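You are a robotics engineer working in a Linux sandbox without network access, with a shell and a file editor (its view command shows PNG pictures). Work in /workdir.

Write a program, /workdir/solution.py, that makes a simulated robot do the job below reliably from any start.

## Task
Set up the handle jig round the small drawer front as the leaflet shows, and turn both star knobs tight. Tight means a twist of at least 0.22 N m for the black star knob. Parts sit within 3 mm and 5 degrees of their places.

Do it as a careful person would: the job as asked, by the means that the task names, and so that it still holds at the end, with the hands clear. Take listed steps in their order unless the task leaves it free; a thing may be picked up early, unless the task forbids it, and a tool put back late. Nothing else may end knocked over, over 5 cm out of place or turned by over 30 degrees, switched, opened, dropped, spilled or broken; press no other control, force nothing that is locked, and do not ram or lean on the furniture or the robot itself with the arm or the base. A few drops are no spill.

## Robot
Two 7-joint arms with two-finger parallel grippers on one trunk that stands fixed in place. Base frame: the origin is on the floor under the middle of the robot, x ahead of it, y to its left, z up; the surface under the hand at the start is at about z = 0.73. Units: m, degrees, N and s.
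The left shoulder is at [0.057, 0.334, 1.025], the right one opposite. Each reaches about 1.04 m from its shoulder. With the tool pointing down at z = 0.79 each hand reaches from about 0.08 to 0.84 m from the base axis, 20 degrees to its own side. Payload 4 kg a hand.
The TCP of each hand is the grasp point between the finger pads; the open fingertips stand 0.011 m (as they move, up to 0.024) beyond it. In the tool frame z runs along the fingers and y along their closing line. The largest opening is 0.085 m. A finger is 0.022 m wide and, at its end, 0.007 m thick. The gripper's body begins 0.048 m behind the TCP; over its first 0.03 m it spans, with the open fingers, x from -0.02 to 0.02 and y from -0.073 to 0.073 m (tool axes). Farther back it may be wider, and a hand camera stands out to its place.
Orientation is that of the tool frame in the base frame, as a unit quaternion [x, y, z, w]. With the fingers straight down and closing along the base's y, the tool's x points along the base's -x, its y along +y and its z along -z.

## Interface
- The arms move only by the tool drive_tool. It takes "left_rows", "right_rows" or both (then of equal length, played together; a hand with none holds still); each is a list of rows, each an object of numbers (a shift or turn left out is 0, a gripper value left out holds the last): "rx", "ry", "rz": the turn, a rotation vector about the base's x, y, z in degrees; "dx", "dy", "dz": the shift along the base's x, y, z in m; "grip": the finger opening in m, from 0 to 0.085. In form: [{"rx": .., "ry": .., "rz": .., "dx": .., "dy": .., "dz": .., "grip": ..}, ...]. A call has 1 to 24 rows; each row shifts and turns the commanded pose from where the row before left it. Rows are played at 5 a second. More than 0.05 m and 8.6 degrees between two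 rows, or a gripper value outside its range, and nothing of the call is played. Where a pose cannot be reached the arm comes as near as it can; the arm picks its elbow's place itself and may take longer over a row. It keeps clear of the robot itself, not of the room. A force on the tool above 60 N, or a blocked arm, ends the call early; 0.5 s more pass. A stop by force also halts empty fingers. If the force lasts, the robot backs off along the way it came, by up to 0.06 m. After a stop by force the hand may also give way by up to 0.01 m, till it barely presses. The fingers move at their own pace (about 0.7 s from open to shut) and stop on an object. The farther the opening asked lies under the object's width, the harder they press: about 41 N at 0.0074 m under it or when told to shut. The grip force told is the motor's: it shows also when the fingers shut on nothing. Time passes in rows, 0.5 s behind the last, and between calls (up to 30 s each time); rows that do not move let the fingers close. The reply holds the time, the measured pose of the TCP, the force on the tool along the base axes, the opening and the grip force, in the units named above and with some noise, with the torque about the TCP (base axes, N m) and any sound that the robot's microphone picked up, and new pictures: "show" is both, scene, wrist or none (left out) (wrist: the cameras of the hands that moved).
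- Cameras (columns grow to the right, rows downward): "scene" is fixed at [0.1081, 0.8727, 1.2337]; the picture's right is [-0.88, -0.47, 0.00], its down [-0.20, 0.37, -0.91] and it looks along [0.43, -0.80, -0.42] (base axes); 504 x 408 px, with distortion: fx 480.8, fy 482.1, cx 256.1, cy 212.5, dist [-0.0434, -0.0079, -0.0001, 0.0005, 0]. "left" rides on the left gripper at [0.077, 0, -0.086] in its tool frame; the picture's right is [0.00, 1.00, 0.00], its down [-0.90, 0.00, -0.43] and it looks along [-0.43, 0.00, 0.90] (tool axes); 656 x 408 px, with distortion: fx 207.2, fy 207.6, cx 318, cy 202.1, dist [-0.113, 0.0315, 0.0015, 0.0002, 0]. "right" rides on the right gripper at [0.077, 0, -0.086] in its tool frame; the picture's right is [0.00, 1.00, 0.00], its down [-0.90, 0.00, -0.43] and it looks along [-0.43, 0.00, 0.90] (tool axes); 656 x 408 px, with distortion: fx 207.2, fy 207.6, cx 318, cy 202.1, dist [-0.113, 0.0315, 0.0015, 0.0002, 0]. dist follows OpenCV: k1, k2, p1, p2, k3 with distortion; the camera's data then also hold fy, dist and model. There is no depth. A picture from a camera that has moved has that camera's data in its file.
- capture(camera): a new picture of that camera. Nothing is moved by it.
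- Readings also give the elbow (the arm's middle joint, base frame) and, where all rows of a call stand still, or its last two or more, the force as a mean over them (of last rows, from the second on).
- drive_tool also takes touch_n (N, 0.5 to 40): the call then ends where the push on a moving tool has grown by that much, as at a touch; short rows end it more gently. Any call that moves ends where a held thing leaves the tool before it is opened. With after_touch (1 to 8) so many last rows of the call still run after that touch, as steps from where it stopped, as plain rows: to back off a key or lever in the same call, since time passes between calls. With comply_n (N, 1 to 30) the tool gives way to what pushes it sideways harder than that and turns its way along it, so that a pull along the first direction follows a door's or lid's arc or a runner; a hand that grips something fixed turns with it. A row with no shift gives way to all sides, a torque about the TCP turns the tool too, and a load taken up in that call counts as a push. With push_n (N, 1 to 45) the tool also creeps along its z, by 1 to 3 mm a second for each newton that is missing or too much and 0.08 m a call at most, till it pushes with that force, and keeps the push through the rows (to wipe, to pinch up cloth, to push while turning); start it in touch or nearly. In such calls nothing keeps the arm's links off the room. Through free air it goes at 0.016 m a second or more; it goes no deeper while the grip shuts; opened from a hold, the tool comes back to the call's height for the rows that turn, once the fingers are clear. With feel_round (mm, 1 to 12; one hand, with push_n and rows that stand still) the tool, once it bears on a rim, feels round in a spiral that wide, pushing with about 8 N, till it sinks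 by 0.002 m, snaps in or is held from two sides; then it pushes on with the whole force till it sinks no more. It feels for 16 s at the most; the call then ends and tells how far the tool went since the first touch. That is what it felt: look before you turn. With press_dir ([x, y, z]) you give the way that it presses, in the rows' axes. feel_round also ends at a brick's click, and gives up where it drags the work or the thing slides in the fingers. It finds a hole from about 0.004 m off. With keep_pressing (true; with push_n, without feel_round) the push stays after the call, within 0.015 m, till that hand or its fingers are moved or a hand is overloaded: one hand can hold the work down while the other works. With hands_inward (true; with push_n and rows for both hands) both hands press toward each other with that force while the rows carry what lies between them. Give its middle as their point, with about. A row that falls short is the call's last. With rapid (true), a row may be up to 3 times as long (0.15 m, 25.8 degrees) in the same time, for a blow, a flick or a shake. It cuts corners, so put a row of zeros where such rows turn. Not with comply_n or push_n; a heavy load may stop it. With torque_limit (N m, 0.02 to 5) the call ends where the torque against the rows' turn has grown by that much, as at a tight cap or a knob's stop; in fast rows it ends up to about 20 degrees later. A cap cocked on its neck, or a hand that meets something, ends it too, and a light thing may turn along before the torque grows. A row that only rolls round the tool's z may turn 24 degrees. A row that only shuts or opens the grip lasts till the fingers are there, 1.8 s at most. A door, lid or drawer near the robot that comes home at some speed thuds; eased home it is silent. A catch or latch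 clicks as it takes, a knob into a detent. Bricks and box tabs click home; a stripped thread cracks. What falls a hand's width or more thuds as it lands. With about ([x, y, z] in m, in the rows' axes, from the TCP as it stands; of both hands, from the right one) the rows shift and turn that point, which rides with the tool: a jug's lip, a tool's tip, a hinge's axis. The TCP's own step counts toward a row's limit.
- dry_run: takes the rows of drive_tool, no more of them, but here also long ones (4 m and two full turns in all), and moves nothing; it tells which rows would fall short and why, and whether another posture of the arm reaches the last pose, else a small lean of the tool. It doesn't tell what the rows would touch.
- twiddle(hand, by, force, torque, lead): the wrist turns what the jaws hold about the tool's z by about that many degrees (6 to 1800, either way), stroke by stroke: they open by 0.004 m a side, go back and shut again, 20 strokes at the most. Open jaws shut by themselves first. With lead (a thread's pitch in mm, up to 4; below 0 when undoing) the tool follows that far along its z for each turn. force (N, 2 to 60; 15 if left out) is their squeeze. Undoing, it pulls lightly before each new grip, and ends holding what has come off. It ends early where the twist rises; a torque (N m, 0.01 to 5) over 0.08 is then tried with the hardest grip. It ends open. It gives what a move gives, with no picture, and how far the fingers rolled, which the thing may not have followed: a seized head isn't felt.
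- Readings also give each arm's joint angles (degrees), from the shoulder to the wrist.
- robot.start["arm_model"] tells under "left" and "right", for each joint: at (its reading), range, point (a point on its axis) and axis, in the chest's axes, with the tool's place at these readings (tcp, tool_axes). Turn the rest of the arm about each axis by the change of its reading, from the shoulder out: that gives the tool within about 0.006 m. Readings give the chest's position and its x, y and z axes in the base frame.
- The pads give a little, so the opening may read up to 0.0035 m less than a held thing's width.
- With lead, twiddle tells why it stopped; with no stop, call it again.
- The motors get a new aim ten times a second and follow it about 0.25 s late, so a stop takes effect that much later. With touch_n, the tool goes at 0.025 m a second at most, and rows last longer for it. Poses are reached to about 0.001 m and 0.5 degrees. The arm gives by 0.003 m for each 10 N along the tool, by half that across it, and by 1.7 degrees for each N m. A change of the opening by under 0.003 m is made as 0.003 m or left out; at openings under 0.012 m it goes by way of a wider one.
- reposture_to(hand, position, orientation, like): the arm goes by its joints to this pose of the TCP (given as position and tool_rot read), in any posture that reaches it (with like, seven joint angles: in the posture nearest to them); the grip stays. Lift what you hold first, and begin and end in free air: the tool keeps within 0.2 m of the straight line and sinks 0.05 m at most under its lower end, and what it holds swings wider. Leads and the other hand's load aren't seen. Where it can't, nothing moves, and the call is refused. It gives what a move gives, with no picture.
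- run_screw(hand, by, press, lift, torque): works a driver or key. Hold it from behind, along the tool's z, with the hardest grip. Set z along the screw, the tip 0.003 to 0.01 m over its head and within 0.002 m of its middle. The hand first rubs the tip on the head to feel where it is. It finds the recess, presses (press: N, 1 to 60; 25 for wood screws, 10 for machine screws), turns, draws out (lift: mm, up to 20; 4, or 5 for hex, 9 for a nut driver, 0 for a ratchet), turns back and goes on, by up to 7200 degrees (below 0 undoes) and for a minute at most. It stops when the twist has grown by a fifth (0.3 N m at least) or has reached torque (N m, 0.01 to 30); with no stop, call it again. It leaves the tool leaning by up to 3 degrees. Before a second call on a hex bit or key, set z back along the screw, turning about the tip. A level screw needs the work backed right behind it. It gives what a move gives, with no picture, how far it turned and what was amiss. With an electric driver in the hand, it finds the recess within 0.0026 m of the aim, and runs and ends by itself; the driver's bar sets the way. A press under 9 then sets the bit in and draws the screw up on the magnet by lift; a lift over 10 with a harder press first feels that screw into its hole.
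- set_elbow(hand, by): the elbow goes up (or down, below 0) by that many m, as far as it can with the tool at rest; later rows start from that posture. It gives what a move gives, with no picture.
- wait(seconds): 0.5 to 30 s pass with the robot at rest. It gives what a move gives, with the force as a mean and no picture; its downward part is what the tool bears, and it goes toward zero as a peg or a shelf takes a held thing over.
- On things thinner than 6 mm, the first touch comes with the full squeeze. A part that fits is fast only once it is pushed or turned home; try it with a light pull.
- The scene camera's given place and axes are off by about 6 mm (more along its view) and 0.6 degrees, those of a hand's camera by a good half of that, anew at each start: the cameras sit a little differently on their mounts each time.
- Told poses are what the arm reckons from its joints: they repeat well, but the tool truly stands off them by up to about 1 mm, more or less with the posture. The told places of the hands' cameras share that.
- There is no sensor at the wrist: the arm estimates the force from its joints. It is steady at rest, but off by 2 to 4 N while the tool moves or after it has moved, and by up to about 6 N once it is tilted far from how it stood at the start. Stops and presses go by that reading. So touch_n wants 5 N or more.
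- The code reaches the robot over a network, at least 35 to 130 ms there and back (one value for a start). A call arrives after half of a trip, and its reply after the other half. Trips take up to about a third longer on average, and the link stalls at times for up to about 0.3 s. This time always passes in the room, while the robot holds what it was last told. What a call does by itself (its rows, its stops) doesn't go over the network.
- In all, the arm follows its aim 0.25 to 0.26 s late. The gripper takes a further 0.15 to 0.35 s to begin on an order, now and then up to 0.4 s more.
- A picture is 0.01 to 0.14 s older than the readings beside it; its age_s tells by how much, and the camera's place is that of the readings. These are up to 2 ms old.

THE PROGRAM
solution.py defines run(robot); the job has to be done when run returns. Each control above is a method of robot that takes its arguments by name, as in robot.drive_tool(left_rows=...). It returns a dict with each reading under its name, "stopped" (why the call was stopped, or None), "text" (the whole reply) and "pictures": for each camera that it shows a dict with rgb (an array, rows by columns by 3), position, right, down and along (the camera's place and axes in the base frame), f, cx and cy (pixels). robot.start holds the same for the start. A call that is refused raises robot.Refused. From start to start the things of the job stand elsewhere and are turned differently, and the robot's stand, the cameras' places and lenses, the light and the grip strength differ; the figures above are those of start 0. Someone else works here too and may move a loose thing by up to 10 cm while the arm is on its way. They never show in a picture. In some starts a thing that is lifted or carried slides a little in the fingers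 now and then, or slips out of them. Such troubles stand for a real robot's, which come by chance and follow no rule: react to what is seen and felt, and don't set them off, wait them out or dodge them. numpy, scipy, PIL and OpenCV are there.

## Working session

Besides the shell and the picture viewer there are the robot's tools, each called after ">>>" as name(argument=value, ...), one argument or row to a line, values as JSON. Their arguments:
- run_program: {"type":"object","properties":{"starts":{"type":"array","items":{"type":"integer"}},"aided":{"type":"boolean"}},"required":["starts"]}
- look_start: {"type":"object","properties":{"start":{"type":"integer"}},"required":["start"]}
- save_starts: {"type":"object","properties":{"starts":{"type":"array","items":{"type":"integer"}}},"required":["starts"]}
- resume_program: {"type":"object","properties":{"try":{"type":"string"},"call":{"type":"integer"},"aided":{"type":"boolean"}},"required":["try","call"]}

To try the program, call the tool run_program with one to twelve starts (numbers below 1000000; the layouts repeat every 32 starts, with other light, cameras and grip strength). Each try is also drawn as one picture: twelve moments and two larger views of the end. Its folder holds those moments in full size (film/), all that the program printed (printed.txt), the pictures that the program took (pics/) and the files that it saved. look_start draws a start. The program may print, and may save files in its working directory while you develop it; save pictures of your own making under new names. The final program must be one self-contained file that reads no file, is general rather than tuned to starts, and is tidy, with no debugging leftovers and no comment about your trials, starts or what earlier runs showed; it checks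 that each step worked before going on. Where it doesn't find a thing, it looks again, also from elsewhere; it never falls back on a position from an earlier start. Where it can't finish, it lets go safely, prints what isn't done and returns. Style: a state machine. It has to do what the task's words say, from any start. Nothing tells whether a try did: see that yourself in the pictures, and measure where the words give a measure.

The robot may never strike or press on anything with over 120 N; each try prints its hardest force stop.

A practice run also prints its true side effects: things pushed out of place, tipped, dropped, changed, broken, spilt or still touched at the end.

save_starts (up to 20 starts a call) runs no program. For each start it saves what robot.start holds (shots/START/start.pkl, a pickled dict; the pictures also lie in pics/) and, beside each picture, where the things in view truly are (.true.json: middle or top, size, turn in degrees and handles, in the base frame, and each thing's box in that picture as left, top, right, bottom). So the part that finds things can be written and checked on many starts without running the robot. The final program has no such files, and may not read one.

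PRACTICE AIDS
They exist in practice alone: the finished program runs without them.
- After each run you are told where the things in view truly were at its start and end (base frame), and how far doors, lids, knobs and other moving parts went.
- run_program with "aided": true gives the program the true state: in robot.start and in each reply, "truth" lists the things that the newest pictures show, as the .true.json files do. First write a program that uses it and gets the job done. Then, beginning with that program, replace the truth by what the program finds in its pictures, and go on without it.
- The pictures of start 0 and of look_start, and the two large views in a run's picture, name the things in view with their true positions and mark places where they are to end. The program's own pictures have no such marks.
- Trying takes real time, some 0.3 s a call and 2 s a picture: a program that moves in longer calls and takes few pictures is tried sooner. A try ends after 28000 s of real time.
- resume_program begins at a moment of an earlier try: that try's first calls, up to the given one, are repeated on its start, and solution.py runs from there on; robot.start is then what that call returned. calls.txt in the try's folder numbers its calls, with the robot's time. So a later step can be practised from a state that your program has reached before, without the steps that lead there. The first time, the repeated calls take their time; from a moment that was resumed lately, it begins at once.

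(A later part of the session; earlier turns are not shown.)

View /workdir/runs/050_start130/film.png

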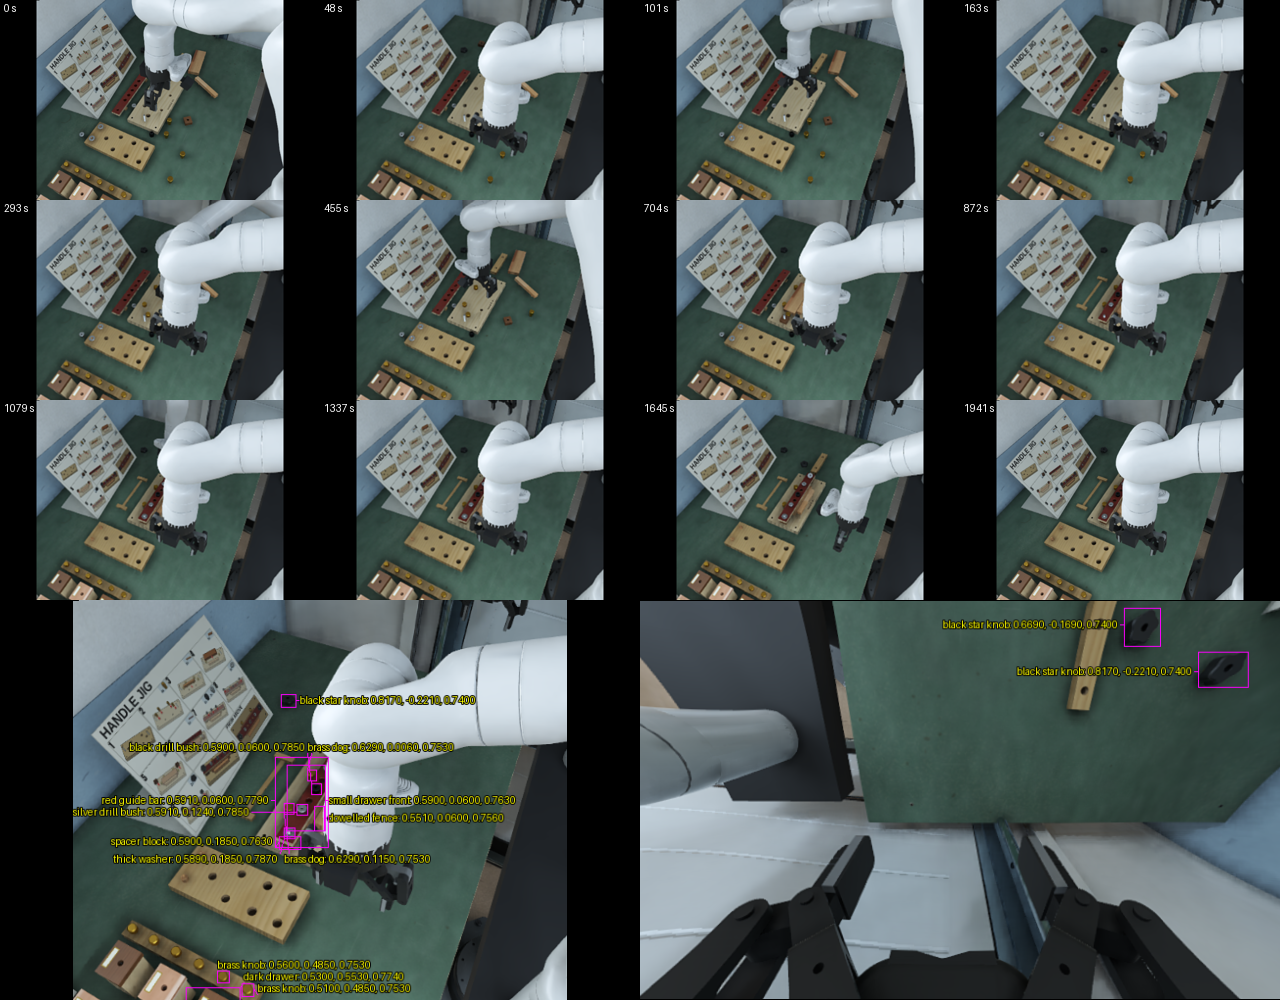

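```bash
cd /workdir && cp solution.py dev/final_v2.py && rm -rf dev/src_v2 && cp -r src dev/src_v2 && sed -n 520,1130p solution.py
```

```text
def area_match(kind, T, views, others=()):
    """How well a thing's own colour fills its shape in the pictures, and keeps out of the rim round it (-1..1)."""
    inside, outside = [], []
    for view in views:
        shapes = [apply(T, prism.corners) for prism in kind.prisms]
        if kind.material == 'silver':
            shapes = [corners[np.argsort(corners[:, 2])[len(corners) // 2:]] for corners in shapes]
        shapes = [view.project(corners) for corners in shapes]
        low = np.clip(np.vstack(shapes).min(axis=0) - 5, 0, view.rgb.shape[1::-1]).astype(int)
        high = np.clip(np.vstack(shapes).max(axis=0) + 6, 0, view.rgb.shape[1::-1]).astype(int)
        if np.any(high <= low):
            continue
        window = slice(low[1], high[1]), slice(low[0], high[0])
        own, clear = view.colour_of(kind, T)[window], view.clear[window]
        covered = np.zeros_like(clear)
        for shape in shapes:
            fill_hull(covered, shape - low)
        inside.append(own[(covered > 0) & (clear > 0)])
        outside.append(own[(cv2.dilate(covered, np.ones((7, 7))) > covered) & (clear > 0)])
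    inside, outside = (np.concatenate([*values, np.zeros(5)]).mean() / 255 for values in (inside, outside))
    return inside - outside


def calibrate(hand, base, views, others=()):
    """Fits the base's pose and how a hand's camera sits on its mount. Returns the pose as that hand sees it."""
    stiffness = np.diag(np.r_[0.02, 0.02, 0.0005, 0.001, 0.001, 0.1, np.full(3, 0.005), np.full(3, 0.01)] ** -2.0)
    moved = np.zeros(12)
    for reach in (10, 8, 6, 4, 3, 2, 2, 2):
        traces = [Trace(BASE, base, view, reach, others) for view in views]
        step = np.zeros(12)
        wobbles = [np.zeros(3) for _ in traces]
        for _ in range(4):
            matrix, vector, parts = stiffness.copy(), -stiffness @ moved, []
            for trace, wobble in zip(traces, wobbles):
                camera = trace.view.camera
                turned = np.c_[trace.slope, np.cross(trace.points - camera[:3, 3], trace.slope)]
                jacobian = np.c_[trace.jacobian(base), -turned @ np.kron(np.eye(2), camera[:3, :3])]
                weight = robust(trace.weight, trace.miss - jacobian @ step - trace.slope @ wobble, reach)
                # The arm stands a little off its told pose, differently in each posture.
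                pull = trace.slope.T * weight
                absorb = np.linalg.solve(pull @ trace.slope + np.eye(3) / 0.0003 ** 2, pull)
                weighted = jacobian.T * weight - jacobian.T * weight @ trace.slope @ absorb
                matrix, vector = matrix + weighted @ jacobian, vector + weighted @ trace.miss
                parts.append((absorb, trace.miss, jacobian))
            step = np.linalg.solve(matrix, vector)
            wobbles = [absorb @ (miss - jacobian @ step) for absorb, miss, jacobian in parts]
        moved += step
        base = pose(base[:3, 3] + step[:3], spin(step[3:6]) @ base[:3, :3])
        hand.mount = hand.mount @ pose(step[6:9], spin(step[9:]))
    hand.calibrated = True
    return base


# ------------------------------------------------------------------------------------------------------- finding things

TABLE_Z, TALL = 0.730, 1.5
CELL = 0.002
MAP_ORIGIN, MAP_SHAPE = np.array([0.16, -0.68]), (440, 680)
ROBOT_SIDE = 56
SURE, LIKELY = 0.6, 0.42


def lay_out(views, pictures, z):
    """Lays a grey picture of each view on the map at a height: their mean (0..1); near, steep views count most."""
    total, weights = np.zeros((2, *MAP_SHAPE), np.float32)
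    for view, picture in zip(views, pictures):
        eye = view.camera[:3, 3]
        corners = eye[:2] + np.array([[-1.5], [1.5]]) * (eye[2] - z)
        low, high = np.clip((corners - MAP_ORIGIN) // (4 * CELL), 0, np.array(MAP_SHAPE) // 4).astype(int)
        lines = [MAP_ORIGIN[n] + CELL * (4 * np.arange(low[n], high[n]) + 1.5) for n in (0, 1)]
        x, y = np.meshgrid(*lines, indexing='ij')
        points = np.dstack([x, y, np.full_like(x, z)])
        distance = np.linalg.norm(points - eye, axis=-1)
        pixels, weight = (cv2.resize(coarse.astype(np.float32), None, fx=4, fy=4) for coarse in
                          (view.project(points), ramp((eye[2] - z) / distance, 0.55, 1) / distance ** 2))
        window = slice(4 * low[0], 4 * high[0]), slice(4 * low[1], 4 * high[1])
        weights[window] += weight * sample(view.clear, pixels)
        total[window] += weight * sample(np.minimum(picture, view.clear), pixels)
    return total / (weights + 300)


def footprint(kind, T, origin=MAP_ORIGIN, shape=MAP_SHAPE):
    covered = np.zeros(shape, np.uint8)
    for prism in kind.prisms:
        fill_hull(covered, ((apply(T, prism.corners)[:, :2] - origin) / CELL)[:, ::-1])
    return covered


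def grown(mask, cells):
    return cv2.dilate(mask, cv2.getStructuringElement(cv2.MORPH_ELLIPSE, (2 * cells + 1,) * 2))


def resting(kind, place, heading, rest, support):
    T = pose(rotation=kind.attitude(rest, heading))
    return shifted(T, np.r_[place[:2], support - kind.bottom(T)])


def levelled(kind, T):
    """A pose turned into one in which the thing lies still by itself, if it is near enough to one."""
    for rest in (*kind.rests, *(180 - rest for rest in kind.rests if kind.flips)):
        upward = euler(0, rest)[2] * (np.sign(T[2, 0]) * -1 if rest % 180 and kind.fold in (2, 4) else 1)
        if rest % 180 and kind.fold in (0, 5):
            upward = np.r_[unit(T[2, :2]) * np.sin(np.radians(rest)), np.cos(np.radians(rest))]
        if angle_between(T[:3, :3] @ upward, UP) < (2 if kind.long else 5):
            return pose(T[:3, 3], spin(np.cross(T[:3, :3] @ upward, UP)) @ T[:3, :3])
    return T


def settled(kind, T):
    """A pose made level, and put down on the table or its perch, where it is near enough to that to be so."""
    T = levelled(kind, T)
    height = kind.bottom(T) - TABLE_Z
    support = min((0, kind.perch * (T[2, 2] > 0.999)), key=lambda support: abs(height - support))
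    return shifted(T, (support - height) * UP) if height < 0 or abs(height - support) < 0.0028 else T


def sightings(kind, rest, support, views, taken):
    """Where the map of a thing's colour best shows its shape, if it rests in that way at that height: rough bodies."""
    level = support + 1.6 * resting(kind, (0, 0), 0, rest, 0)[2, 3]
    plan = lay_out(views, [view.material[kind.material] for view in views], level) * (taken == 0)
    half = int(kind.radius / CELL) + 5
    span = 180 if rest else 360 / max(kind.fold, 2) if kind.fold else 1
    best, best_heading = np.zeros((2, *MAP_SHAPE), np.float32)
    headings = int(np.ceil(span / np.clip(np.degrees(0.006 / kind.radius), 3, 20)))
    for heading in np.linspace(0, span, headings, endpoint=False):
        turned = pose(rotation=kind.attitude(rest, heading))
        inner = footprint(kind, turned, -half * CELL, (2 * half + 1,) * 2).astype(np.float32)
        ring = grown(inner, 4) - grown(inner, 1)
        answer = cv2.filter2D(plan, -1, inner / inner.sum() - 0.8 * ring / ring.sum(), borderType=cv2.BORDER_CONSTANT)
        best_heading[answer > best] = heading
        best = np.maximum(best, answer)
    while best.max() > 0.12:
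        cell = np.unravel_index(best.argmax(), MAP_SHAPE)
        T = resting(kind, MAP_ORIGIN + CELL * np.array(cell), best_heading[cell], rest, support)
        yield Body(kind, T, best[cell])
        best[grown(footprint(kind, T), 3) > 0] = 0


def best_views(views, point, count):
    seeing = [view for view in views if view.sees(point)[0]]
    return sorted(seeing, key=lambda view: np.linalg.norm(view.camera[:3, 3] - point))[:count]


def likeness(kind, T, views, others):
    return 0.7 * edge_match(kind, T, views, others) + 0.3 * area_match(kind, T, views, others)


def merit(kind, T, views, others):
    """How well a pose suits the pictures, less a share if it sinks into the table or other things, or floats."""
    height, points = kind.bottom(T) - TABLE_Z, apply(T, kind.points)
    near = [body for body in others if body.near(T[:3, 3], kind.radius + 0.01)]
    gaps = [body.distance(points).min() for body in near]
    sunk = -min([height] + [gap for gap, body in zip(gaps, near) if kind.long or body.kind is not RACK])
    floats = min([height, abs(height - kind.perch)] + gaps)
    return likeness(kind, T, views, others) - 0.3 * ramp(sunk, 0.002, 0.008) - 0.3 * ramp(floats, 0.003, 0.009)


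def identify(kind, rough, views, others):
    """Fits a thing near a rough pose, trying it either way up or either way round. Returns the best as a body."""
    views, best = best_views(views, rough[:3, 3], 6), Body(kind, rough)
    guesses = [rough]
    if rough[2, 2] < 0.9:
        turns = [0] if kind.long and kind.flips else [0, 180] if kind.long else range(0, 360, 30)
        shifts = product([0], (0, -0.012, 0.012), (0, -0.008, 0.008)) if kind.long else [(0, 0, 0)]
        guesses = [pose(apply(rough, shift), euler(turn) @ rough[:3, :3]) for shift in shifts for turn in turns]
    elif 180 in kind.rests:
        guesses.append(rough @ pose(rotation=euler(0, 180)))
    for guess in guesses if views else ():
        T = fit(kind, guess, views, [8, 8, 1.5, 1, 1, 15], others)
        score = merit(kind, T, views, others) if kind.depth else likeness(kind, T, views, others)
        if score > best.score:
            best = Body(kind, settled(kind, T), score)
    return best


def tumbles(kind, rough):
    """Poses at the place of a rough one that are tilted in every way."""
    most = 180 if 180 in kind.rests else 90
    if kind.long:
        turns = [euler(roll=end) @ euler(0, side) for end in range(-18, 19, 9) for side in np.arange(-most, most, 22.5)]
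    else:
        turns = [euler(bearing, tilt) @ euler(turn) for tilt in range(0, most + 1, 30)
                 for bearing in np.linspace(0, 360, max(1, round(12 * np.sin(np.radians(tilt)))), endpoint=False)
                 for turn in np.arange(0, 360 / kind.fold if kind.fold else 1, 36)]
    return [rough @ pose(rotation=turn) for turn in turns]


def identify_tumbled(kind, rough, views, others):
    """Fits a thing near a rough pose, however it may lean. Returns the best as a body."""
    views, poses = best_views(views, rough[:3, 3], 6), tumbles(kind, rough)
    if len(views) < 2:
        return Body(kind, rough)
    for seen_in, reaches, keep in ((views[:3], (10 if kind.long else 7, 5, 3), 6), (views, (5, 4, 3, 2, 2), 1)):
        poses = [fit(kind, T, seen_in, [6, 6, 6, 12, 12, 12], others, reaches) for T in poses]
        poses = sorted(poses, key=lambda T: -merit(kind, T, seen_in, others))[:keep]
    leans = levelled(kind, poses[0]) is poses[0]
    return Body(kind, settled(kind, poses[0]), merit(kind, poses[0], views, others) - 0.06 * leans)


def overlap(body, other):
    """Whether the core of one body lies inside another."""
    core = np.outer([-0.3, 0, 0.3], [0, body.kind.size[1], 0]) + 0.1 * body.kind.size[2] * UP
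    core = apply(inverse(other.T) @ body.T, core)
    return any(prism.distance(core).min() < 0 for prism in other.kind.prisms)


def best_of(candidates, count, known, least_score):
    """Up to so many of the candidates that show best and do not lie in each other or in known bodies."""
    found = []
    for body in sorted(candidates, key=lambda body: -body.score):
        if body.score > least_score and len(found) < count and not any(overlap(body, other) for other in known + found):
            found.append(body)
    return found


def in_sight(views, point, ground):
    """The views in which nothing tall stands before a point."""
    def blocked(eye):
        line = np.linspace(point, eye, 40)[4:]
        low = line[line[:, 2] < TABLE_Z + 0.15]
        cells = np.clip((low[:, :2] - MAP_ORIGIN) / CELL, 0, np.array(MAP_SHAPE) - 1).astype(int)
        return np.sum(ground[cells[:, 0], cells[:, 1]] == TALL) > 1
    return [view for view in views if not blocked(view.camera[:3, 3])]


class Search:
    """The search for things of one kind besides those that are known. ground: the map of what else stands about."""

    def __init__(self, kind, views, known, ground):
        self.kind, self.views, self.known, self.ground = kind, views, known, ground
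        self.taken = np.zeros(MAP_SHAPE, np.uint8)
        self.taken[:ROBOT_SIDE - 5] = 1
        for body in known:
            if body.kind.material == kind.material or (body.kind is RACK and kind.material == 'beech'):
                self.taken |= grown(footprint(body.kind, body.T), 1)

    def stands_free(self, body):
        inner = footprint(body.kind, body.T)
        around = self.ground[grown(inner, 7) > grown(inner, 3)]
        return np.mean(around < TABLE_Z + MM) > 0.45 and np.mean(self.ground[inner > 0] == TALL) < 0.4

    def spots(self, rest, support, count):
        found = islice(sightings(self.kind, rest, TABLE_Z + support, self.views, self.taken), 30)
        return list(islice(filter(self.stands_free, found), count))

    def examine(self, method, T):
        return method(self.kind, T, in_sight(self.views, T[:3, 3], self.ground), self.known)

    def resting(self, count):
        """Candidates that lie level, on the table or on other things; the search ends once enough are sure."""
        kind, candidates = self.kind, []
        levels = [{kind.perch, 0}] + [{height * MM} for height in (24, 12, 42, 55) if kind.depth]
        for supports, rest in product(levels, [rest for rest in kind.rests if rest != 180]):
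            if len(best_of(candidates, count, self.known, SURE)) < count:
                candidates += [self.examine(identify, rough.T)
                               for support in supports for rough in self.spots(rest, support, count + 3)]
        return candidates

    def tumbled(self, count):
        """Candidates that may lean on other things in any way."""
        roughs = [rough for support in np.arange(0, 0.066, 0.008) for rough in self.spots(0, support, count + 2)]
        places = []
        for rough in sorted(roughs, key=lambda rough: -rough.score):
            if all(np.linalg.norm((rough.T - T)[:2, 3]) > 0.015 or abs((rough.T - T)[2, 3]) > 0.012 for T in places):
                places.append(rough.T)
        found = [self.examine(identify_tumbled, T) for T in places[:count + 3]]
        return [body for body in found if body.score > LIKELY and self.stands_free(body)]


def find_base(views):
    """The base, as well as it can be told before the cameras are calibrated; None if it is not seen."""
    spots = islice(sightings(BASE, 0, TABLE_Z, views, np.zeros(MAP_SHAPE)), 1)
    guesses = [rough.T @ pose(rotation=euler(turn)) for rough in spots for turn in (0, 180)]
    near = best_views(views, guesses[0][:3, 3], 8) if guesses else []
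    scores = [np.mean([likeness(BASE, fit(BASE, T, [view], [8, 8, 3, 1, 1, 3], reaches=(10, 6, 4, 2)), [view], ())
                       for view in near]) for T in guesses if near]
    return Body(BASE, guesses[int(np.argmax(scores))], max(scores)) if scores and max(scores) > 0.5 else None
< truncated lines 279-336 >
...   return [slot for slot in empty if slot.step == empty[0].step]

    def missing(self, kind):
        wanted = sum(slot.kind is kind and slot.seen is None for slot in self.slots) + (kind in (RACK, STAND))
        return wanted - sum(body.kind is kind for body in self.loose + self.fixtures)

    def admit(self, candidates, least_score):
        """Takes the best candidates for loose parts, whatever their kinds."""
        for body in sorted(candidates, key=lambda body: -body.score):
            least = max(least_score, 0.5) if body.kind.material == 'beech' else least_score
            self.loose += best_of([body], self.missing(body.kind), self.bodies(), least)

    def survey(self, views):
        """Finds the fixtures and every part that is not yet in the jig: first those that lie plainly, then the rest."""
        self.loose, candidates = [], []
        for kinds in ([RACK], [BAR, FRONT, FENCE], [STAND], [KNOB, SPACER, DOG, WASHER, SILVER_BUSH, BLACK_BUSH]):
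            kinds = [kind for kind in kinds if self.missing(kind)]
            self.ground = ground_map(views, self.bodies()) if kinds else self.ground
            for kind in kinds:
                search = Search(kind, views, self.bodies(), self.ground)
                if kind.depth:
                    found = search.resting(self.missing(kind))
                    self.admit(found, SURE)
                    candidates += found
                else:
                    self.fixtures += (self.under_fence(kind)
                                      or best_of(search.resting(1), 1, [self.base] + self.loose, LIKELY))
        self.ground = ground_map(views, self.bodies())
        for kind in {slot.kind for slot in self.slots if self.missing(slot.kind)}:
            candidates += Search(kind, views, self.bodies(), self.ground).tumbled(self.missing(kind))
        self.admit(candidates, LIKELY)
        for body in self.loose:
            if body.score < 0.72:
                seen_in = in_sight(views, body.position, self.ground)
                leaning = identify_tumbled(body.kind, body.T, seen_in, self.bodies(without=body))
                if leaning.score > body.score + 0.04:
                    body.T, body.score = leaning.T, leaning.score
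        self.ground = ground_map(views, self.bodies())

    def under_fence(self, kind):
        """The stand, if the fence sits in it and hides it."""
        return [Body(STAND, shifted(body.T, -0.011 * UP), 1) for body in self.loose
                if kind is STAND and body.kind is FENCE and body.upright
                and 0.002 < FENCE.bottom(body.T) - TABLE_Z < 0.007]

    def on_jig(self, body):
        return np.any(footprint(body.kind, body.T) & self.plate()) and body.position[2] > TABLE_Z + 0.02

    def plate(self):
        return footprint(BASE, self.base.T)

    def refit(self, body, views, also=()):
        """Fits a body's place and heading anew."""
        slack = [3, 3, 0.2, 0.05, 0.05, 1 if body.kind.long else 8]
        body.T = fit(body.kind, body.T, views, slack, self.bodies(without=body) + list(also))

    def refresh(self, view, part):
        """Measures a part and its neighbours in a close picture. False if one of them is no longer there.

        One picture does not overrule a survey that has since found the thing at that same place again.
        """
        eye = view.camera[:3, 3]
        for body in [self.base] + self.fixtures + self.loose:
            others = self.bodies(without=body)
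            if body not in self.loose:
                if body.near(part.position, 0.04):
                    self.refit(body, [view])
            elif body is part or (body.near(part.position, 0.12)
                                  and view.sees(apply(body.T, body.kind.corners)).mean() > 0.7
                                  and not hidden(eye, body.position[None], others)[0]):
                self.refit(body, [view])
                body.score = likeness(body.kind, body.T, [view], others)
                doubted = any(np.linalg.norm(body.position - place) < 0.005 for place in self.doubts)
                if body.score < (0.33 if body is part else 0.15) and not doubted:
                    self.doubts.append(body.position)
                    return False
        return True

    def locate(self, slot, view, held):
        """Where a slot is, as measured in one picture."""
        self.refit(self.base, [view], [held])
        place = self.base.T @ shifted(slot.local, slot.aim)
        if slot.step == 7:
            bar = next(body for body in self.jig() if body.kind is BAR)
            others = [body for body in self.jig() if body.kind is not BAR] + [held]
            bar = fit(BAR, bar.T, [view], [0.7, 0.7, 0.2, 0.05, 0.05, 0.2], others, reaches=(3, 2, 2))
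            place[:2, 3] = apply(bar, slot.local[:3, 3] * [1, 1, 0])[:2]
        return place

    def measure(self, kind, local, views):
        """The pose of a part that should sit at a place of the jig, both in the base's frame, and how well it shows."""
        place = self.base.T @ local
        others = [body for body in self.bodies()
                  if body.kind is not kind or np.linalg.norm(body.position - place[:3, 3]) > 0.007]
        guesses = [place @ pose(rotation=euler(turn)) for turn in (range(0, 72, 12) if kind is KNOB else [0])]
        poses = [fit(kind, T, views, [2, 2, 1.5, 1, 1, 5], others, reaches=(5, 3, 2, 2)) for T in guesses]
        scores = [likeness(kind, T, views, others) for T in poses]
        return inverse(self.base.T) @ poses[np.argmax(scores)], max(scores)

    def confirm(self, slot, views, least_score):
        """Whether the pictures show a part sitting in a slot as it should; if so, it is noted there."""
        seen, score = self.measure(slot.kind, slot.local, views)
        if score > least_score and slot.fits(seen):
            slot.seen = seen
        return slot.seen is not None

    def take(self, body):
        """Forgets a part that has been picked up; whatever it lay on stays."""
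        self.loose.remove(body)
        covered = footprint(body.kind, body.T) > self.plate()
        underside = apply(body.T, body.kind.corners)[:, 2].max() - body.kind.size[2]
        if body.kind is WASHER and abs(underside - TABLE_Z - WASHER.perch) < 0.002 and not self.on_jig(body):
            self.pegs.append(Body(PEG, body.T))
        elif underside > TABLE_Z + 0.007:
            self.ground[covered] = np.maximum(self.ground[covered], underside)

    def relief(self, without=None):
        height = cv2.resize(self.ground, None, fx=2, fy=2, interpolation=cv2.INTER_NEAREST)
        shapes = [apply(body.T, prism.corners) for body in self.bodies(without) for prism in body.kind.prisms]
        drawn = np.zeros_like(height)
        for corners in sorted(shapes, key=lambda corners: corners[:, 2].max()):
            fill_hull(drawn, ((corners[:, :2] - MAP_ORIGIN) / MM + 0.5)[:, ::-1], corners[:, 2].max())
        return Relief(np.maximum(height, drawn))


class Relief:
    """The height of everything on the table, mm by mm, and the same spread sideways by 3, 6 and 12 mm."""

    def __init__(self, height):
        self.maps = [height]
        for cells in (3, 3, 6):
            self.maps.append(grown(self.maps[-1], cells))

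    def intrusion(self, poses, points):
        """How deep points that ride with each pose sink into each of the maps at most: [pose, map]."""
        world = carried(poses, points)
        x, y = (np.clip((world[..., n] - MAP_ORIGIN[n]) / MM + 1, 0, self.maps[0].shape[n] - 1).astype(int)
                for n in (0, 1))
        return np.stack([(height[x, y] - world[..., 2]).max(axis=1) for height in self.maps], axis=1)

    def free_spots(self, radius, count):
        """The roomiest places on the table that both hands reach well."""
        room = cv2.distanceTransform((self.maps[0] < TABLE_Z + 0.002).astype(np.uint8), cv2.DIST_L2, 5) * MM
        x, y = (MAP_ORIGIN[n] + MM * index for n, index in enumerate(np.indices(room.shape, sparse=True)))
        merit = np.minimum(room, radius + 0.07) - 0.1 * np.hypot(x - 0.42, y)
        merit[(room < radius + 0.015) | (x < 0.31 + radius) | (x > 0.55) | (np.abs(y) > 0.25)] = -1
        spots = []
        while len(spots) < count and merit.max() > -1:
            spots.append(MAP_ORIGIN + MM * np.array(np.unravel_index(merit.argmax(), merit.shape)))
            merit[np.hypot(x - spots[-1][0], y - spots[-1][1]) < 0.05] = -1
        return spots


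# ----------------------------------------------------------------------------------------------------------------- arms

UPPER_ARM, FOREARM, WRIST_TO_TCP = 0.421, 0.314, 0.3095
ELBOW_REACH = {'left': 0.6, 'right': 0.46}
OPEN = 0.085
TWIST, THREAD_PITCH = 0.35, 1.25


def wrist_of(T):
    return T[..., :3, 3] - WRIST_TO_TCP * T[..., :3, 2]


class Hand:
    """One arm: its readings and the moves that it makes.

    aim: the pose that the tool has been told to hold; balked: tool poses at which it has failed;
    mount: the correction to its camera's pose; offset: what brings its readings into line with the other arm's.
    """

    def __init__(self, robot, name):
        self.robot, self.name = robot, name
        self.side = 1 if name == 'left' else -1
        self.shoulder = np.array([0.06, 0.33 * self.side, 1.025])
        self.home = tool_pose([0.38, 0.36 * self.side, 1.02], 90 * self.side)
        self.mount, self.offset, self.calibrated, self.table_colour = np.eye(4), np.zeros(3), False, None
        self.reply, self.balked = robot.start, []
        self.aim = self.tool

    def reading(self, name):
        return np.array(self.reply[f'{self.name}_{name}'], float)

    @property
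    def tool(self):
        return pose(self.reading('position') + self.offset, Rotation.from_quat(self.reading('tool_rot')).as_matrix())

    @property
    def gap(self):
        return float(self.reading('finger_gap'))

    def forearm(self, T):
        """The way that the forearm points at tool poses, with the elbow as high as it goes."""
        span = wrist_of(T) - self.shoulder
        length, line = np.linalg.norm(span, axis=-1, keepdims=True), unit(span)
        cosine = np.clip((length ** 2 + FOREARM ** 2 - UPPER_ARM ** 2) / (2 * length * FOREARM), -1, 1)
        return line * cosine - unit(UP - line * line[..., 2:]) * np.sqrt(1 - cosine ** 2)

    def roll(self, T):
        """How far the wrist is rolled from its stop (0..360) at tool poses."""
        hinge = np.cross(self.forearm(T), T[..., :3, 2])
        x, y = (np.sum(hinge * T[..., :3, n], axis=-1) for n in (0, 1))
        return self.side * np.degrees(np.arctan2(-x, y)) % 360

    def elbow_room(self, T):
        """How much farther out to the side the raised elbow may go at tool poses."""
        return ELBOW_REACH[self.name] - self.side * (wrist_of(T) - FOREARM * self.forearm(T))[..., 1]

    def ease(self, T):
        """Above zero where the arm reaches a tool pose, clear of the other at its home; one or more if in comfort."""
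        length = np.linalg.norm(wrist_of(T) - self.shoulder, axis=-1)
        bend, roll = angle_between(self.forearm(T), T[..., :3, 2]), self.roll(T)
        apart = np.minimum(*(np.linalg.norm(point[..., :2] - self.home[:2, 3] * [1, -1], axis=-1)
                             for point in (T[..., :3, 3], wrist_of(T))))
        return np.min([(0.729 - length) / 0.03, (length - 0.27) / 0.03, (bend - 16) / 15, (112 - bend) / 10,
                       (roll - 18) / 20, (342 - roll) / 20, (apart - 0.22) / 0.05,
                       (self.elbow_room(T) - 0.04) / 0.03], axis=0)

    def line(self, start, end, step):
        """Tool poses from one pose to another, turning the way round that keeps the wrist off its stop."""
        first, last = tool_angles(start), tool_angles(end)
        short = (last[2] - first[2] + 180) % 360 - 180
        ways = []
        for turn in (short, short - 360 * np.sign(short)):
            change = np.r_[(last - first)[:2], turn]
            count = int(max(1, np.ceil(np.linalg.norm(end[:3, 3] - start[:3, 3]) / step),
                            np.ceil((np.linalg.norm(change[:2]) + abs(turn)) / 7.0)))
            share = np.arange(count + 1)[:, None] / count
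            lean, yaw = (Rotation.from_rotvec((first + share * change) * part, degrees=True) for part in (1 - UP, UP))
            way = np.tile(np.eye(4), (count + 1, 1, 1))
            way[:, :3, 3] = start[:3, 3] + share * (end[:3, 3] - start[:3, 3])
            way[:, :3, :3] = (lean * yaw).as_matrix() @ FINGERS_DOWN
            if np.abs(np.diff(self.roll(way))).max() < 180:
                return list(way[1:])
            ways.append(way)
        return list(ways[0][1:])

    def lines(self, stops, step):
        return [T for start, end in zip(stops, stops[1:]) if not np.allclose(start, end, atol=1e-5)
                for T in self.line(start, end, step)]

    def call(self, control, **arguments):
        self.reply = getattr(self.robot, control)(hand=self.name, **arguments)
        self.aim = self.tool

    def drive(self, way, grip=None, **options):
        """Plays tool poses as the rows of one call. False if it was stopped or fell short."""
        rows = []
        for last, T in zip([self.aim, *way], way):
            turn = Rotation.from_matrix(T[:3, :3] @ last[:3, :3].T).as_rotvec(degrees=True)
            row = dict(zip(('dx', 'dy', 'dz', 'rx', 'ry', 'rz'), np.r_[T[:3, 3] - last[:3, 3], turn].tolist()))
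            rows.append(row if grip is None else dict(row, grip=float(grip)))
        self.reply = self.robot.drive_tool(**{f'{self.name}_rows': rows}, **options)
        tool, end = self.tool, way[-1]
        near = np.linalg.norm((tool - end)[:3, 3]) < 0.006 and turn_between(tool, end) < 3
        arrived = near and not self.reply['stopped']
        # The tool trembles round its aim, so one reading says little about where the aim truly is.
        self.aim = between(end, tool, 0.2) if arrived and 'push_n' not in options else tool
        return arrived

    def move(self, *stops, step=0.04, **options):
        """Goes through poses along straight lines, minding the elbow on the way. False if it did not get there."""
        way, arrived = self.lines([self.aim, *stops], step) or [self.aim], True
        while way and arrived:
            leaning = np.cumsum([angle_between(a[:3, 2], b[:3, 2]) + 0.2 * turn_between(a, b)
                                 for a, b in zip([self.aim, *way], way)])
            safe = max(self.elbow_swing(), 0) + 0.005 * leaning < np.minimum(self.elbow_room(np.array(way)), 0.2)
            count = int(np.clip(np.sum(np.cumprod(safe | (leaning < 3))), 2, 24))
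            stretch, way = way[:count], way[count:]
            arrived = self.drive(stretch, **options)
            swung = not -0.1 < self.elbow_swing() < np.clip(self.elbow_room(self.tool) - 0.075, 0.02, 0.08)
            if swung and leaning[len(stretch) - 1] > 3 and not self.reply['stopped']:
                self.raise_elbow()
        return arrived
```

```bash
cd /workdir && ls runs/050_start130 runs/050_start130/pics | head -20; cat dev/rr.py; cat dev/hook.py; cat dev/ends.py
```

```text
runs/050_start130:
calls.txt
film
film.png
pics
printed.txt
solution.py

runs/050_start130/pics:
000_left.json
000_left.png
000_right.json
000_right.png
000_scene.json
000_scene.png
005_left.json
005_left.png
007_left.json
007_left.png
010_left.json
exec(open('/workdir/dev/ds.py').read())
import zlib
_KINDS = {k.name: k for k in list(globals().values()) if isinstance(k, Kind)}
def fmt(T):
    return f'{np.round(T[:3, 3] * 1e3,1)} {np.round(Rotation.from_matrix(T[:3, :3]).as_euler("ZYX", degrees=True),1)}'
def loadrun(run, call):
    D=pickle.load(open(f'/workdir/runs/{run}/dev.pkl','rb')); k=[k for k in D['states'] if k[0]<=call][-1]
    d=pickle.loads(zlib.decompress(D['states'][k])); J=Job(Stub); J.D=D; J.run_name=run
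    for h, x in zip(J.hands, d['hands']): h.mount, h.calibrated, h.table_colour = x
    for h, x in zip(J.hands, d.get('offsets', [])): h.offset = x
    if 'base' in d:
        b = J.bench = Bench(Body(BASE, d['base'])); b.ground = d['ground']
        for s, x in zip(b.slots, d['seen']): s.seen = x
        b.pegs = [Body(PEG, T) for T in d.get('pegs', [])]
        b.fixtures = [Body(_KINDS[n], T) for n, T in d['fixtures']]; b.loose = [Body(_KINDS[n], T, sc) for n, T, sc in d['loose']]
    return J
def views(J,a,b):
    out=[]; files=sorted(glob.glob(f'/workdir/runs/{J.run_name}/pics/*t.png'),key=lambda f:int(f.split('/')[-1].split('_')[0]))[-len(J.D['pics']):]
    for p,f in zip(J.D['pics'],files):
        if a<=p['n']<=b:
            assert p['hand'] in f
            pic=dict(p['pic']); pic['rgb']=cv2.imread(f)[...,::-1]
            v=View(pic,J.hands[p['hand']=='right'],p['tool'],p['gap']); v.n=p['n']; v.truth=p['truth']; out.append(v)
    return out
def heightim(R):
    g=np.clip((R-TABLE_Z)/0.12,0,1); im=cv2.applyColorMap((g*255).astype(np.uint8),cv2.COLORMAP_TURBO)[...,::-1].copy(); im[R>1.4]=255
    return im


# ======== DEV HOOK ========
import warnings; warnings.filterwarnings('ignore', message='Gimbal')
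import pickle, zlib, base64, time as _time, traceback, builtins
np.set_printoptions(precision=1, suppress=True, linewidth=200)
_KINDS = {k.name: k for k in globals().values() if isinstance(k, Kind)}
_LOG = None
def log(*a):
    builtins.print(*a, file=_LOG, flush=True)
def print(*a):
    builtins.print(f'[{_R.n}]', *a); log('!!', *a)
def fmt(T):
    e = Rotation.from_matrix(T[:3, :3]).as_euler('ZYX', degrees=True)
    return f'{T[:3, 3] * 1e3} {e}'
def rel(a, b):
    return f'{(a[:3, 3] - b[:3, 3]) * 1e3} {Rotation.from_matrix(a[:3, :3] @ b[:3, :3].T).as_rotvec(degrees=True)}'
class Wrap:
    def __init__(s, robot, n=0):
        s.r, s.n, s.start, s.Refused, s.pics, s.truth = robot, n, robot.start, robot.Refused, [], None
    def __getattr__(s, name):
        f = getattr(s.r, name)
        def call(**a):
            try: r = f(**a)
            except Exception as e:
                log('  REFUSED', name, str(e)[:300]); raise
            s.n += 1
            h = a.get('hand') or ('left' if 'left_rows' in a else 'right')
            opts = {k: v for k, v in a.items() if not k.endswith('rows') and k not in ('hand', 'like', 'position', 'orientation')}
            n = len(a.get(h + '_rows', []))
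            T = pose(r[h + '_position'], Rotation.from_quat(r[h + '_tool_rot']).as_matrix())
            extra = [l for l in r['text'].split('\n') if any(w in l for w in ('short', 'sound', 'felt', 'twist', 'rolled', 'left the', 'reach'))]
            log(f'  {s.n} t{r["t"]:.0f} {h[0]} {name if name != "drive_tool" else n} {opts or ""} {T[:3, 3] * 1e3} {tool_angles(T)} F{np.array(r[h + "_contact_force"])} g{r[h + "_finger_gap"] * 1e3:.1f} E{(np.array(r[h + "_elbow"]) * 1e3).astype(int)}', r['stopped'] or '', ' / '.join(extra)[:400])
            if r.get('truth'): s.truth = r['truth']
            for cam, p in (r.get('pictures') or {}).items():
                s.pics.append(dict(n=s.n, hand=cam, tool=pose(r[cam + '_position'], Rotation.from_quat(r[cam + '_tool_rot']).as_matrix()), gap=r[cam + '_finger_gap'], pic={k: v for k, v in p.items() if k != 'rgb'}, truth=r.get('truth')))
            return r
        return call
def dump(J):
    b = J.bench
    d = dict(hands=[(h.mount, h.calibrated, h.table_colour) for h in J.hands], offsets=[h.offset for h in J.hands], surveys=J.surveys, setbacks=J.setbacks)
    if b: d.update(base=b.base.T, seen=[s.seen for s in b.slots], pegs=[x.T for x in b.pegs], fixtures=[(x.kind.name, x.T) for x in b.fixtures], loose=[(x.kind.name, x.T, x.score) for x in b.loose], ground=b.ground)
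    return zlib.compress(pickle.dumps(d))
def undump(J, z):
    d = pickle.loads(zlib.decompress(z))
    for h, x in zip(J.hands, d['hands']): h.mount, h.calibrated, h.table_colour = x
    for h, x in zip(J.hands, d.get('offsets', [])): h.offset = x; h.aim = h.tool
    J.surveys, J.setbacks = d['surveys'], 0
    if 'base' in d:
        b = J.bench = Bench(Body(BASE, d['base'])); b.ground = d['ground']
        for s, x in zip(b.slots, d['seen']): s.seen = x
        b.pegs = [Body(PEG, T) for T in d.get('pegs', [])]
        b.fixtures = [Body(_KINDS[n], T) for n, T in d['fixtures']]; b.loose = [Body(_KINDS[n], T, sc) for n, T, sc in d['loose']]
def _spy(owner, name, show):
    f = getattr(owner, name) if owner else globals()[name]
    def g(*a, **k):
        r = f(*a, **k)
        try: log('   >', name, show(r, *a, **k))
        except Exception as e: log('   >', name, 'spy failed', e)
        return r
    setattr(owner, name, g) if owner else globals().__setitem__(name, g)
_spy(None, 'fit_held', lambda r, kind, T, *a, **k: f'{kind.name} {r[1]:.2f} moved {rel(r[0], T)} at {fmt(r[0])}')
_spy(Bench, 'refresh', lambda r, b, view, part: f'{r} {part.score:.2f} {fmt(part.T)}')
_spy(Bench, 'locate', lambda r, b, slot, *a: f'{fmt(r)}')
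_spy(Bench, 'measure', lambda r, b, kind, local, *a: f'{kind.name} {r[1]:.2f} off {rel(r[0], local)}')
_spy(None, 'plan_route', lambda r, *a: 'NONE' if r is None else f'{len(r)} z{r[1][2, 3] * 1e3:.0f}')
RESUME = None
STOP = lambda J, name: J.setbacks - _INJ['n'] > 7 or (name == 'choose' and J.bench.open_slots() and J.bench.open_slots()[0].step > _INJ.get('until', 99))
_INJ = dict(p=0.0, n=0, at=None, kinds=None, done={}, most=1)
_rng = np.random.default_rng()
_drive, _set = Hand.drive, Job.close_on
def _close_on(J, hold):
    ok = _set(J, hold); name = hold.body.kind.name; _INJ['at'] = None
    if ok and J.held is None and _rng.random() < _INJ['p'] and (not _INJ['kinds'] or name in _INJ['kinds']) and _INJ['done'].get(name, 0) < _INJ['most']:
        _INJ['at'] = int(_rng.integers(2, 20)); _INJ['name'] = name
    return ok
def _drive2(hand, way, grip=None, **o):
    J = _INJ['J']
    if _INJ['at'] is not None and J.held is not None and hand is J.hand and grip is None and 'show' not in o and _INJ['state'] in ('grasp', 'carry'):
        if _INJ['at'] < len(way) or (_INJ['state'] == 'carry' and len(way) < 24 and _rng.random() < 0.7):
            k = _INJ['at'] if _INJ['at'] < len(way) else int(_rng.integers(0, len(way))); _INJ['at'] = None; _INJ['n'] += 1
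            _INJ['done'][_INJ['name']] = _INJ['done'].get(_INJ['name'], 0) + 1
            k = max(k - 2, 0)
            if k: _drive(hand, way[:k], **o)
            _drive(hand, way[k:k + 4], grip=min(hand.gap + 0.012, 0.085)); log('!! INJECTED', _INJ['name'], hand.tool[:3, 3] * 1e3)
            _drive(hand, [shifted(hand.aim, 0.03 * UP)] * 2); _drive(hand, [hand.aim] * 2, grip=0.0)
            return False
        _INJ['at'] -= len(way)
    return _drive(hand, way, grip, **o)
Hand.drive, Job.close_on = _drive2, _close_on
def run(robot):
    global _LOG, _R
    _LOG = open('log.txt', 'w'); _R = Wrap(robot, RESUME[0] if RESUME else 0)
    J = Job(_R); _INJ['J'] = J; state = J.wake; states = {}; t0 = _time.time()
    if RESUME:
        undump(J, base64.b85decode(RESUME[2])); state = getattr(J, RESUME[1])
    try:
        while state:
            name = _INJ['state'] = state.__name__
            if name in ('choose', 'tighten', 'survey', 'inspect'): states[_R.n, name] = dump(J)
            log(f'== {name} @{_R.n} {_time.time() - t0:.0f}s')
            if STOP and STOP(J, name): break
            state = J.step(state)
            if name == 'survey' and J.bench:
                for x in [J.bench.base] + J.bench.fixtures + J.bench.loose: log('    ', x.kind.name, f'{x.score:.2f}', fmt(x.T))
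            if name in ('choose', 'approach') and J.plan:
                p = J.plan
                while p:
                    h = p.hold; log(f'   plan {h.hand.name} {h.body.kind.name} cost {p.cost:.2f} pick {h.pick[:3, 3] * 1e3} {tool_angles(h.pick)} open {h.width * 1e3:.0f}/{h.opening * 1e3:.0f} goal {fmt(p.goal)} slot {p.slot is not None} drop {p.drop * 1e3:.1f}'); p = p.then
    except Exception:
        builtins.print(traceback.format_exc()[-1500:]); log(traceback.format_exc())
    builtins.print(f'{_R.n} calls, {len(_R.pics)} pics, {_time.time() - t0:.0f}s')
    pickle.dump(dict(states=states, pics=_R.pics), open('dev.pkl', 'wb'))
import sys,glob,cv2,numpy as np
run=sys.argv[1]; starts=sys.argv[2].split(','); rows=[]
for s in starts:
    fs=sorted(glob.glob(f'runs/{run}_start{s}/pics/*t.png'),key=lambda f:int(f.split('/')[-1].split('_')[0]))
    ims=[cv2.imread(f)[0:330,110:530] for f in (fs[-4],fs[-1])]
    im=np.hstack(ims); cv2.putText(im,s,(5,25),0,0.9,(0,255,255),2); rows.append(im)
while len(rows)%2: rows.append(rows[-1]*0)
cv2.imwrite(f'v/{sys.argv[3]}.png',np.vstack([np.hstack(rows[i:i+2]) for i in range(0,len(rows),2)]))
```

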